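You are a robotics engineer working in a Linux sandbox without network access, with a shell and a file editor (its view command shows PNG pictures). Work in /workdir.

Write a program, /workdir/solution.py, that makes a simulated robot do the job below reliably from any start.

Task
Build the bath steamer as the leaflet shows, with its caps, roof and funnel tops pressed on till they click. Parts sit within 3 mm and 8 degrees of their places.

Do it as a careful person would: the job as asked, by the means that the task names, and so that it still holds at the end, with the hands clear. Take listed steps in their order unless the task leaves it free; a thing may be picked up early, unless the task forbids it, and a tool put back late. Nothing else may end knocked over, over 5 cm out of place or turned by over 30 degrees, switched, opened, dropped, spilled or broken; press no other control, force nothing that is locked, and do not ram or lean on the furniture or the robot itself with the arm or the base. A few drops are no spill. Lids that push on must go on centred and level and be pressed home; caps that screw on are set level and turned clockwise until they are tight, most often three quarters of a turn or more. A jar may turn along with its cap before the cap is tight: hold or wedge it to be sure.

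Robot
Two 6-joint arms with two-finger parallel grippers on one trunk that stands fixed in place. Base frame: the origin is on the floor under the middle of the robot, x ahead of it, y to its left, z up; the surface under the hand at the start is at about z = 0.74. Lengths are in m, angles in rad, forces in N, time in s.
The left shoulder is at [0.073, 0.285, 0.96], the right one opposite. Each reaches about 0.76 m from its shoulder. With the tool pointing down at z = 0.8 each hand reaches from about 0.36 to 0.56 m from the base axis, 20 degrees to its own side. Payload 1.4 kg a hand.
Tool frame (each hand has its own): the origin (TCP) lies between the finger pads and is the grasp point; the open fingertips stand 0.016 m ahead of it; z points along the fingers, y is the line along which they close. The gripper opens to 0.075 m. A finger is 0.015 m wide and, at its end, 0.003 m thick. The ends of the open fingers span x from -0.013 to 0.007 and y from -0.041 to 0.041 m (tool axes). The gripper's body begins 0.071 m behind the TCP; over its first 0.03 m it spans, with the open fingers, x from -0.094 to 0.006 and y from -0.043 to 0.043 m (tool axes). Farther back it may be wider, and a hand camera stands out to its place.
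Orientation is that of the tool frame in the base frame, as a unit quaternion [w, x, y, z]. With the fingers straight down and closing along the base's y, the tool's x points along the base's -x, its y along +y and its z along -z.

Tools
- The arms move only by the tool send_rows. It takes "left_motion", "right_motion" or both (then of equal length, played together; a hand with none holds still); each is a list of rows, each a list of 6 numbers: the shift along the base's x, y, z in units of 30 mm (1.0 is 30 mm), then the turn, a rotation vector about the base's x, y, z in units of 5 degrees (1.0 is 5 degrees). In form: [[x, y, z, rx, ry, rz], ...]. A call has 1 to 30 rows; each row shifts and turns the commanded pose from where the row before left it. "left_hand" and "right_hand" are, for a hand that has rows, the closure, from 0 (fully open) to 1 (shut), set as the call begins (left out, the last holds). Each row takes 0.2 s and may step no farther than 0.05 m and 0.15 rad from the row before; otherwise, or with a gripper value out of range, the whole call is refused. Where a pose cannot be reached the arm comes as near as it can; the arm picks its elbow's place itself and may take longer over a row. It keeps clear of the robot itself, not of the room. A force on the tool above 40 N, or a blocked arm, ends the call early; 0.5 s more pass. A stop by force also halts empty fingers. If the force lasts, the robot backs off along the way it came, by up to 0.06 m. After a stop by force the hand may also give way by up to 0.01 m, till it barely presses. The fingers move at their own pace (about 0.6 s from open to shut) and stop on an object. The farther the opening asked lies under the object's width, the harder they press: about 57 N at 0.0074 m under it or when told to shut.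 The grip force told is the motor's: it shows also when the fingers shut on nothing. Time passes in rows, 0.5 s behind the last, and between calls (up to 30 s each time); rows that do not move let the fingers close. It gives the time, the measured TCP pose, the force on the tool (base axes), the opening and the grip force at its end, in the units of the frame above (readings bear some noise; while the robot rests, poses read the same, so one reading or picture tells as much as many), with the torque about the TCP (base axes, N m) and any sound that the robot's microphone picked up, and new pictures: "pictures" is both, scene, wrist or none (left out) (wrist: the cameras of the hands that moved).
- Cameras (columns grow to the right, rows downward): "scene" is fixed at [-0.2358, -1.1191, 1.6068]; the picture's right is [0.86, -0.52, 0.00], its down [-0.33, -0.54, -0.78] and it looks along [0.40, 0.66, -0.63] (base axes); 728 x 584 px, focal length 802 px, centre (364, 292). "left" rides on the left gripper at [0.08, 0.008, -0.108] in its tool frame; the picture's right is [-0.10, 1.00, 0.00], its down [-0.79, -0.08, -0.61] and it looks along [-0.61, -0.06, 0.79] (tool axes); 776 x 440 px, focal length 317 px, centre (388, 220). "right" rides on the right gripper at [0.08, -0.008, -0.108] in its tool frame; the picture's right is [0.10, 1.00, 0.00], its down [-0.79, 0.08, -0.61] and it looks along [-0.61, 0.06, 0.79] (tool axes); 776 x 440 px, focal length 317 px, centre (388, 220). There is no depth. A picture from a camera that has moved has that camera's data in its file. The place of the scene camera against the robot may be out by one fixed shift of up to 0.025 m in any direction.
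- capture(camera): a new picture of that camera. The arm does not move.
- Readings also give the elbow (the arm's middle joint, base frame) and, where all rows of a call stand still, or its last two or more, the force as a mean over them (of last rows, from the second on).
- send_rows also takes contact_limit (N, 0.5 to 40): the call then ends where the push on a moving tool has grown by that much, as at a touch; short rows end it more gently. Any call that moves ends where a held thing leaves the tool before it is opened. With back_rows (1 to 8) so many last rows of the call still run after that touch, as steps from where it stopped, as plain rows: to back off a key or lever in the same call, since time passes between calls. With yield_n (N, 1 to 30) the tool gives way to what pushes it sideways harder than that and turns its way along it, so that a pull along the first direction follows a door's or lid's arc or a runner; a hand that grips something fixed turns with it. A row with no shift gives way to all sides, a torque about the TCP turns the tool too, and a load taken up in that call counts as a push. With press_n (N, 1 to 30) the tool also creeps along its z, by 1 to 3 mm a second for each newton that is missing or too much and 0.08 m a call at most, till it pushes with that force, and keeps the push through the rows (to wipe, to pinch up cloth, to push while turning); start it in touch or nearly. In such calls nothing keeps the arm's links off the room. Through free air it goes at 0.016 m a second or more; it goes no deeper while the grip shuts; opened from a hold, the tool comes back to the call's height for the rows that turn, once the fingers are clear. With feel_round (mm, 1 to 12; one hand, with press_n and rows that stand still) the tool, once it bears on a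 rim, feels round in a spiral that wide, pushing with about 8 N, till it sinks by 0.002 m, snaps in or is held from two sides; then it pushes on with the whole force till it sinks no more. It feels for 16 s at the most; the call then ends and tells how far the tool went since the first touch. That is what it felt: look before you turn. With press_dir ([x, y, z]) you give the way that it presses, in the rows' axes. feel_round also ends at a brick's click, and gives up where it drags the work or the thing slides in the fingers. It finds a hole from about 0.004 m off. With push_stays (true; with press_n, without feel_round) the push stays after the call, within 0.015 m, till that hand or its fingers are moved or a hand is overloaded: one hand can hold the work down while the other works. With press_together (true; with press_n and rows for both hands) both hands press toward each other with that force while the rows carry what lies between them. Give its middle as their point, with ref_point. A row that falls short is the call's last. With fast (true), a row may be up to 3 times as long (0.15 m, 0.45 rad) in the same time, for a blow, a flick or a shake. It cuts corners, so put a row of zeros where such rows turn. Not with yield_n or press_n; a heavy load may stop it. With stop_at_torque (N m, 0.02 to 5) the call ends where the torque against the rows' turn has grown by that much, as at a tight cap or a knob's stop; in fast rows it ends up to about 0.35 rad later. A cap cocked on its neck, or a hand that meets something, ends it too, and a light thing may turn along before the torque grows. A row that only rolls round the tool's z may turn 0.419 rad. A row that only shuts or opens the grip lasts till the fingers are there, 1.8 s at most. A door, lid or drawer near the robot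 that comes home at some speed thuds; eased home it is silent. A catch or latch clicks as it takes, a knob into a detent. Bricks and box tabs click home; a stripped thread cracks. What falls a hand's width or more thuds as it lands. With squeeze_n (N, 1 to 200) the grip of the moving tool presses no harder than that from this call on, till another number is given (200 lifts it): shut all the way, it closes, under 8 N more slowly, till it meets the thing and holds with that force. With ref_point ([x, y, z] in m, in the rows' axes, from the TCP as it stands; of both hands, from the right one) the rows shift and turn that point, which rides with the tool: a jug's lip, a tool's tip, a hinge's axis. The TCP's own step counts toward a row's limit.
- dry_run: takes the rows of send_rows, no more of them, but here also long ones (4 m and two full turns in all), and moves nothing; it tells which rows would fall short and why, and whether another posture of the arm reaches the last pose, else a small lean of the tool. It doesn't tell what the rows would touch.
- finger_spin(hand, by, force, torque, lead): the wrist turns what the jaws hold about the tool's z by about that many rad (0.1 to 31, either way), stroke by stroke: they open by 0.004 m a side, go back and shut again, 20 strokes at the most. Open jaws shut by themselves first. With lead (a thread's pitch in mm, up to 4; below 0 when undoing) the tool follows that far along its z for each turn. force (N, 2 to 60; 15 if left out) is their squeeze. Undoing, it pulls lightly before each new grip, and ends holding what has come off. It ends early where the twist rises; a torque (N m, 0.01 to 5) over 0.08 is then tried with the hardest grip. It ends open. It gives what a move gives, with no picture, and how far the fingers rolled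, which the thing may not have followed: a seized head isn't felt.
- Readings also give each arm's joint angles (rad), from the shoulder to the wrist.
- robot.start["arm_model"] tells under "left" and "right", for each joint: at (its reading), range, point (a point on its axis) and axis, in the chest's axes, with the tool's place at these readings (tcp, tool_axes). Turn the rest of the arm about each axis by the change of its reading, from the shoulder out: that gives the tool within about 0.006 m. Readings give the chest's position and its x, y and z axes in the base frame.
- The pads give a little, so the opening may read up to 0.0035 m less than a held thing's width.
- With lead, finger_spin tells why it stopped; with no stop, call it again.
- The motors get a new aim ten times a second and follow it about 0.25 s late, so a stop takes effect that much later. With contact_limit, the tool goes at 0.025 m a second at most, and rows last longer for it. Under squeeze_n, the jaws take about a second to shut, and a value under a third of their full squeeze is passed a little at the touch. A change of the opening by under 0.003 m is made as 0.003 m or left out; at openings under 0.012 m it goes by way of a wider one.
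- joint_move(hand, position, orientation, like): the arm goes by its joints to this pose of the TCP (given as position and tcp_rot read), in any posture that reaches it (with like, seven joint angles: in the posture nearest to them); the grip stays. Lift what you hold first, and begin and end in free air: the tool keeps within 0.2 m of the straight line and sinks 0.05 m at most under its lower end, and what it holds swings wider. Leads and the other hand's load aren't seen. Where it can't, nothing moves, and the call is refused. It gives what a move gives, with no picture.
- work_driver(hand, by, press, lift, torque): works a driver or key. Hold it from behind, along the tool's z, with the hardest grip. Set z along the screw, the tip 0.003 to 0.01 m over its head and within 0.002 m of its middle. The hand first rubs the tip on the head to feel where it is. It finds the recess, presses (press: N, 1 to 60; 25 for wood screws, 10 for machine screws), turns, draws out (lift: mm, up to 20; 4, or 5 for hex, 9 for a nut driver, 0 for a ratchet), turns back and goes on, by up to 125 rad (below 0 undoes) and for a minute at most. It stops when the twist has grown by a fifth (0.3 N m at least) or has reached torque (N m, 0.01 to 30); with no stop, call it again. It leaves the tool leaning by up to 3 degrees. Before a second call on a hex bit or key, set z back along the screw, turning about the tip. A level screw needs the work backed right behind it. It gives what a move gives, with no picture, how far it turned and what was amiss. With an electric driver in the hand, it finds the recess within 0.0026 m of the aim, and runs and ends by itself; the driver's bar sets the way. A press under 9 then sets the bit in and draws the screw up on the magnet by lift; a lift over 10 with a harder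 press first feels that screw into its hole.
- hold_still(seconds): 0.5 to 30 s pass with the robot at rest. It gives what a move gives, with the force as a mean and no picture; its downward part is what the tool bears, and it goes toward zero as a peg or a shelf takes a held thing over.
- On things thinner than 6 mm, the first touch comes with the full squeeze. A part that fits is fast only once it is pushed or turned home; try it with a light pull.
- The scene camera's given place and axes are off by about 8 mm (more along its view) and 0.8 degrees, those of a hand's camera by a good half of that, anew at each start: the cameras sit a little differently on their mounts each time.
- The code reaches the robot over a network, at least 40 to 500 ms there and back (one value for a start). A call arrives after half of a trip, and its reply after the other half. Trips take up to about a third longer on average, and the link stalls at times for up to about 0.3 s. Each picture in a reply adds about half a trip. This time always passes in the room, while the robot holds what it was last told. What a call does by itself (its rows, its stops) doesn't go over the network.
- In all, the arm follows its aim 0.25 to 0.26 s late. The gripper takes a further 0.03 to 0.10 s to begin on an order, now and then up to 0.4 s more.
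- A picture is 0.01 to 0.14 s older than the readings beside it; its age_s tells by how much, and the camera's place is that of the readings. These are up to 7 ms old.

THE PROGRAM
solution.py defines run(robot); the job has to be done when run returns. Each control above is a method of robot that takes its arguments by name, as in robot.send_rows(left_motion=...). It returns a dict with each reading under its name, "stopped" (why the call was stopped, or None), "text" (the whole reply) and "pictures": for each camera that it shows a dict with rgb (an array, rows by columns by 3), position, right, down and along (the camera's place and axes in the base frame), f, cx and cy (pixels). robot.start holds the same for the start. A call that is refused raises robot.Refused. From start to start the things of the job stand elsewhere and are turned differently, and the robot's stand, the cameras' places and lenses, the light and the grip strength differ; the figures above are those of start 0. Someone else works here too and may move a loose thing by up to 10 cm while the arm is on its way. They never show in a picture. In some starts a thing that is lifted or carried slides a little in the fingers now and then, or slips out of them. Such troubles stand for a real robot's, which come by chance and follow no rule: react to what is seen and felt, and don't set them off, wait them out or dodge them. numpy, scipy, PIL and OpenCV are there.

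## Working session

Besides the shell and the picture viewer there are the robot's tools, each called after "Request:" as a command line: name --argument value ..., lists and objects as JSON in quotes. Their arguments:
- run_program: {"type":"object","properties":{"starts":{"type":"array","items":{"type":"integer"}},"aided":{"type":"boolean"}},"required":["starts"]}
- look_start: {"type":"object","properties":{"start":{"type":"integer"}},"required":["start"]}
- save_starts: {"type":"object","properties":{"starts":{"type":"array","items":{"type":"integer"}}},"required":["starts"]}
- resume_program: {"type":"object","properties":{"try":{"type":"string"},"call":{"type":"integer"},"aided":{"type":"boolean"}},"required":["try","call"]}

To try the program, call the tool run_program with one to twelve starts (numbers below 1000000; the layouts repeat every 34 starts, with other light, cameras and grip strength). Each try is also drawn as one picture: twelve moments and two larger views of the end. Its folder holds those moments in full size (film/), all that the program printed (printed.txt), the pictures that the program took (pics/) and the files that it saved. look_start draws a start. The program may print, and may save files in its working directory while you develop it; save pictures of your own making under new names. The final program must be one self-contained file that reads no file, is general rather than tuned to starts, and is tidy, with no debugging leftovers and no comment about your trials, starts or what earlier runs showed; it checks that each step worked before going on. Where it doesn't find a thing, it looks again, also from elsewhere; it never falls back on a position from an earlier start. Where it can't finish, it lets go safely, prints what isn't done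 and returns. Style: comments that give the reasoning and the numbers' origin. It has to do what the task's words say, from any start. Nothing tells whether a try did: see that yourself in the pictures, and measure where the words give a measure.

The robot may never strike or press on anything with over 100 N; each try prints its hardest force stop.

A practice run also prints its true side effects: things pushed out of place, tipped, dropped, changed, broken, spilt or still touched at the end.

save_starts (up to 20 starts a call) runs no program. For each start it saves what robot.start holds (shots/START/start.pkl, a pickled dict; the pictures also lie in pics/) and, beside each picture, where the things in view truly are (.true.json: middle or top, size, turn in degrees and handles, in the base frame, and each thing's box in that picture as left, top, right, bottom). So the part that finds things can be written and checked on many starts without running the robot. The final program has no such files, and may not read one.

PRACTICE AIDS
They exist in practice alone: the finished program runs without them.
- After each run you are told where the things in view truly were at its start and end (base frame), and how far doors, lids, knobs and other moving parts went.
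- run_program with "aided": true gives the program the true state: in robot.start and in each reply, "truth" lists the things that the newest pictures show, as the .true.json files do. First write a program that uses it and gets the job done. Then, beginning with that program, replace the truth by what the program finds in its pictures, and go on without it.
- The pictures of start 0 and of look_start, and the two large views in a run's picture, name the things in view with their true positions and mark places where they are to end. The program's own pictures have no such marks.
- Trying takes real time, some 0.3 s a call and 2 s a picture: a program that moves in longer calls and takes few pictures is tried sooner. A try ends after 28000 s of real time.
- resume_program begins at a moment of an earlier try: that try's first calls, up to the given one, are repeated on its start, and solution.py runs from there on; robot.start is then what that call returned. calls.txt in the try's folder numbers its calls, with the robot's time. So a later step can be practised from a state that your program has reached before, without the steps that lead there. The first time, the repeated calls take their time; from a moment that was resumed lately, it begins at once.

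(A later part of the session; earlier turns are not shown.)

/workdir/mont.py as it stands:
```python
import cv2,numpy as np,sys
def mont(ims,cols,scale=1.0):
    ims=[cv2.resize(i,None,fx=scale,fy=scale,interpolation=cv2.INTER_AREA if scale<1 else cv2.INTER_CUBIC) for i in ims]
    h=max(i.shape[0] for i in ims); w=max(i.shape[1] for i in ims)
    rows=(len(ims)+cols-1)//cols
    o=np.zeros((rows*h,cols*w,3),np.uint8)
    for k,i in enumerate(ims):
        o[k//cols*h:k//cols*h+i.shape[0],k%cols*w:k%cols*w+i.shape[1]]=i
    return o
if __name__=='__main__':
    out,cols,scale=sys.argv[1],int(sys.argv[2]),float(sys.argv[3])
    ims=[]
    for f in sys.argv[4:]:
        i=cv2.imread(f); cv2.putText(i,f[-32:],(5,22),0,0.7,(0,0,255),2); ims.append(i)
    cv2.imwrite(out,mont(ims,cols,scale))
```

View /tmp/m2.jpg

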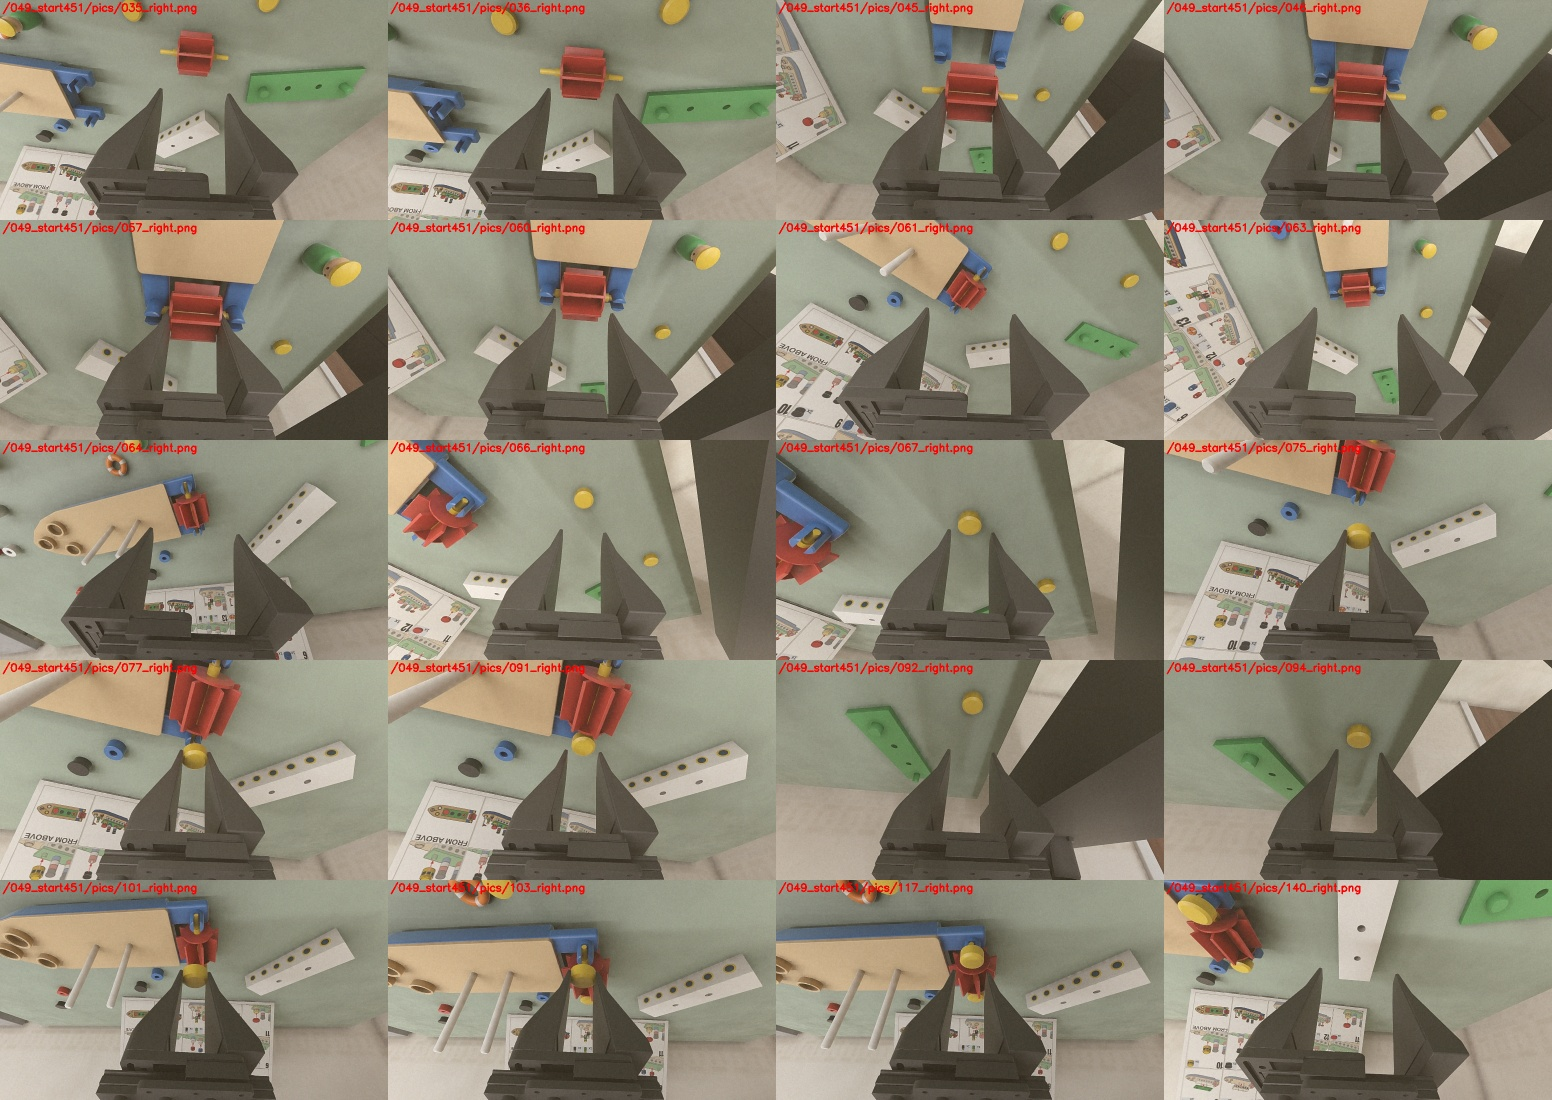

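View /tmp/m3.jpg

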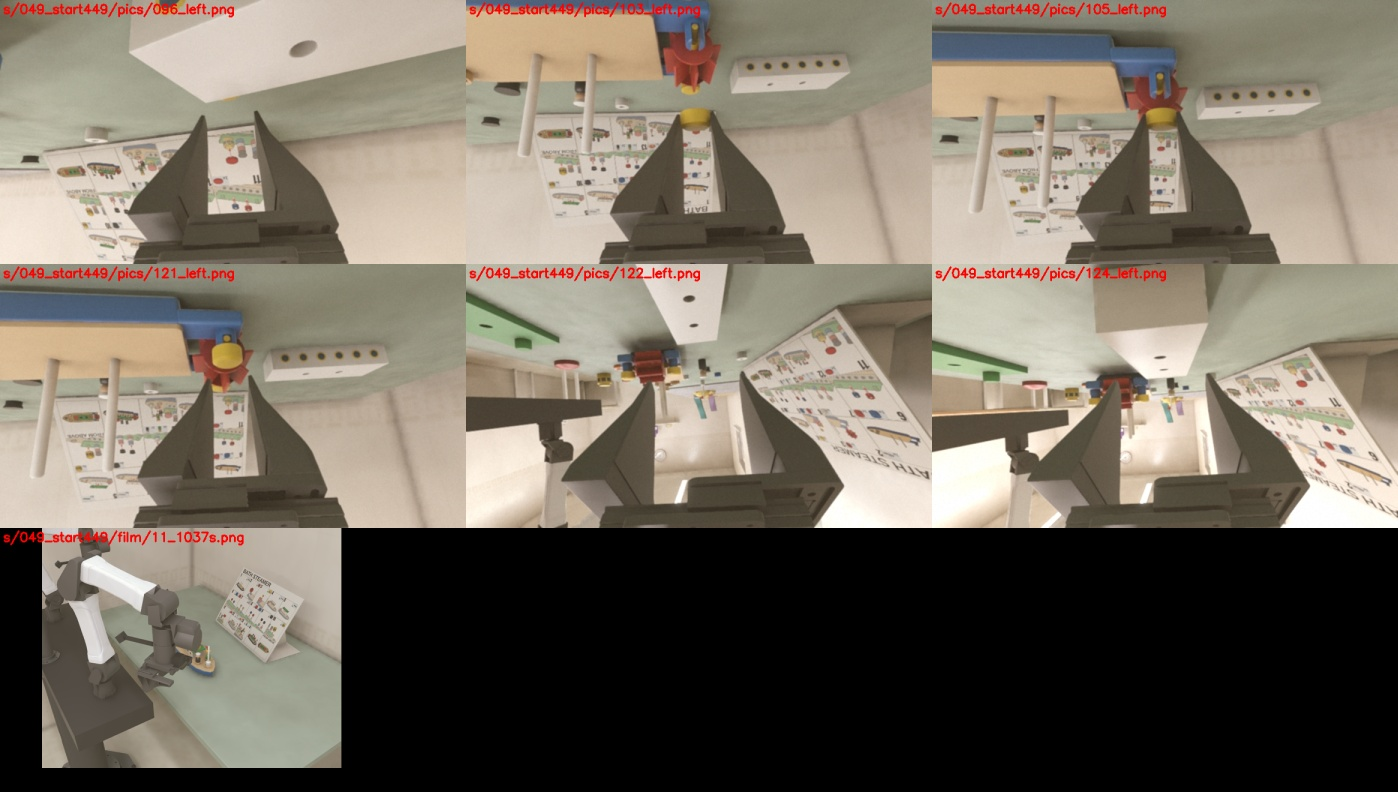

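```bash
cd /workdir && B=$(ls runs/049_start451/pics/*.png | awk -F/ '{n=substr($NF,1,3)+0; if(n>=118&&n<=200)print}' | head -24); python3 mont.py /tmp/m2.jpg 4 0.45 $B; md5sum solution.py final_v3.py
```

```text
e0617d92b4523c4ac822a7d58559c15e  solution.py
e0617d92b4523c4ac822a7d58559c15e  final_v3.py
```

View /tmp/m2.jpg

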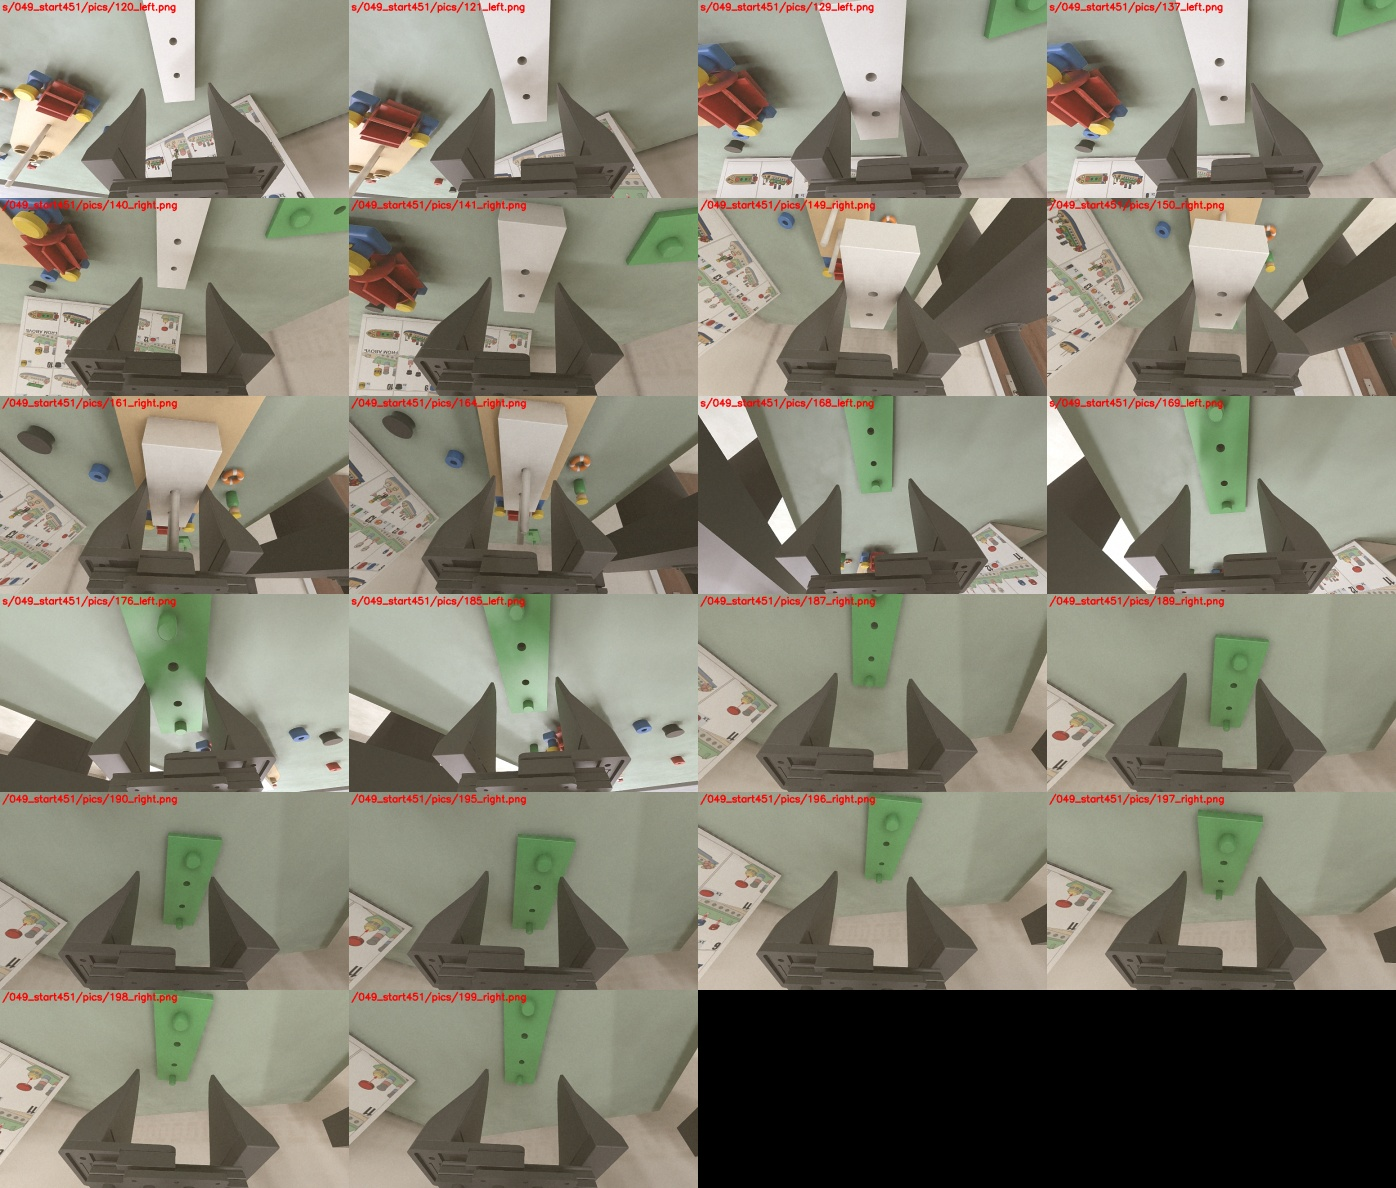

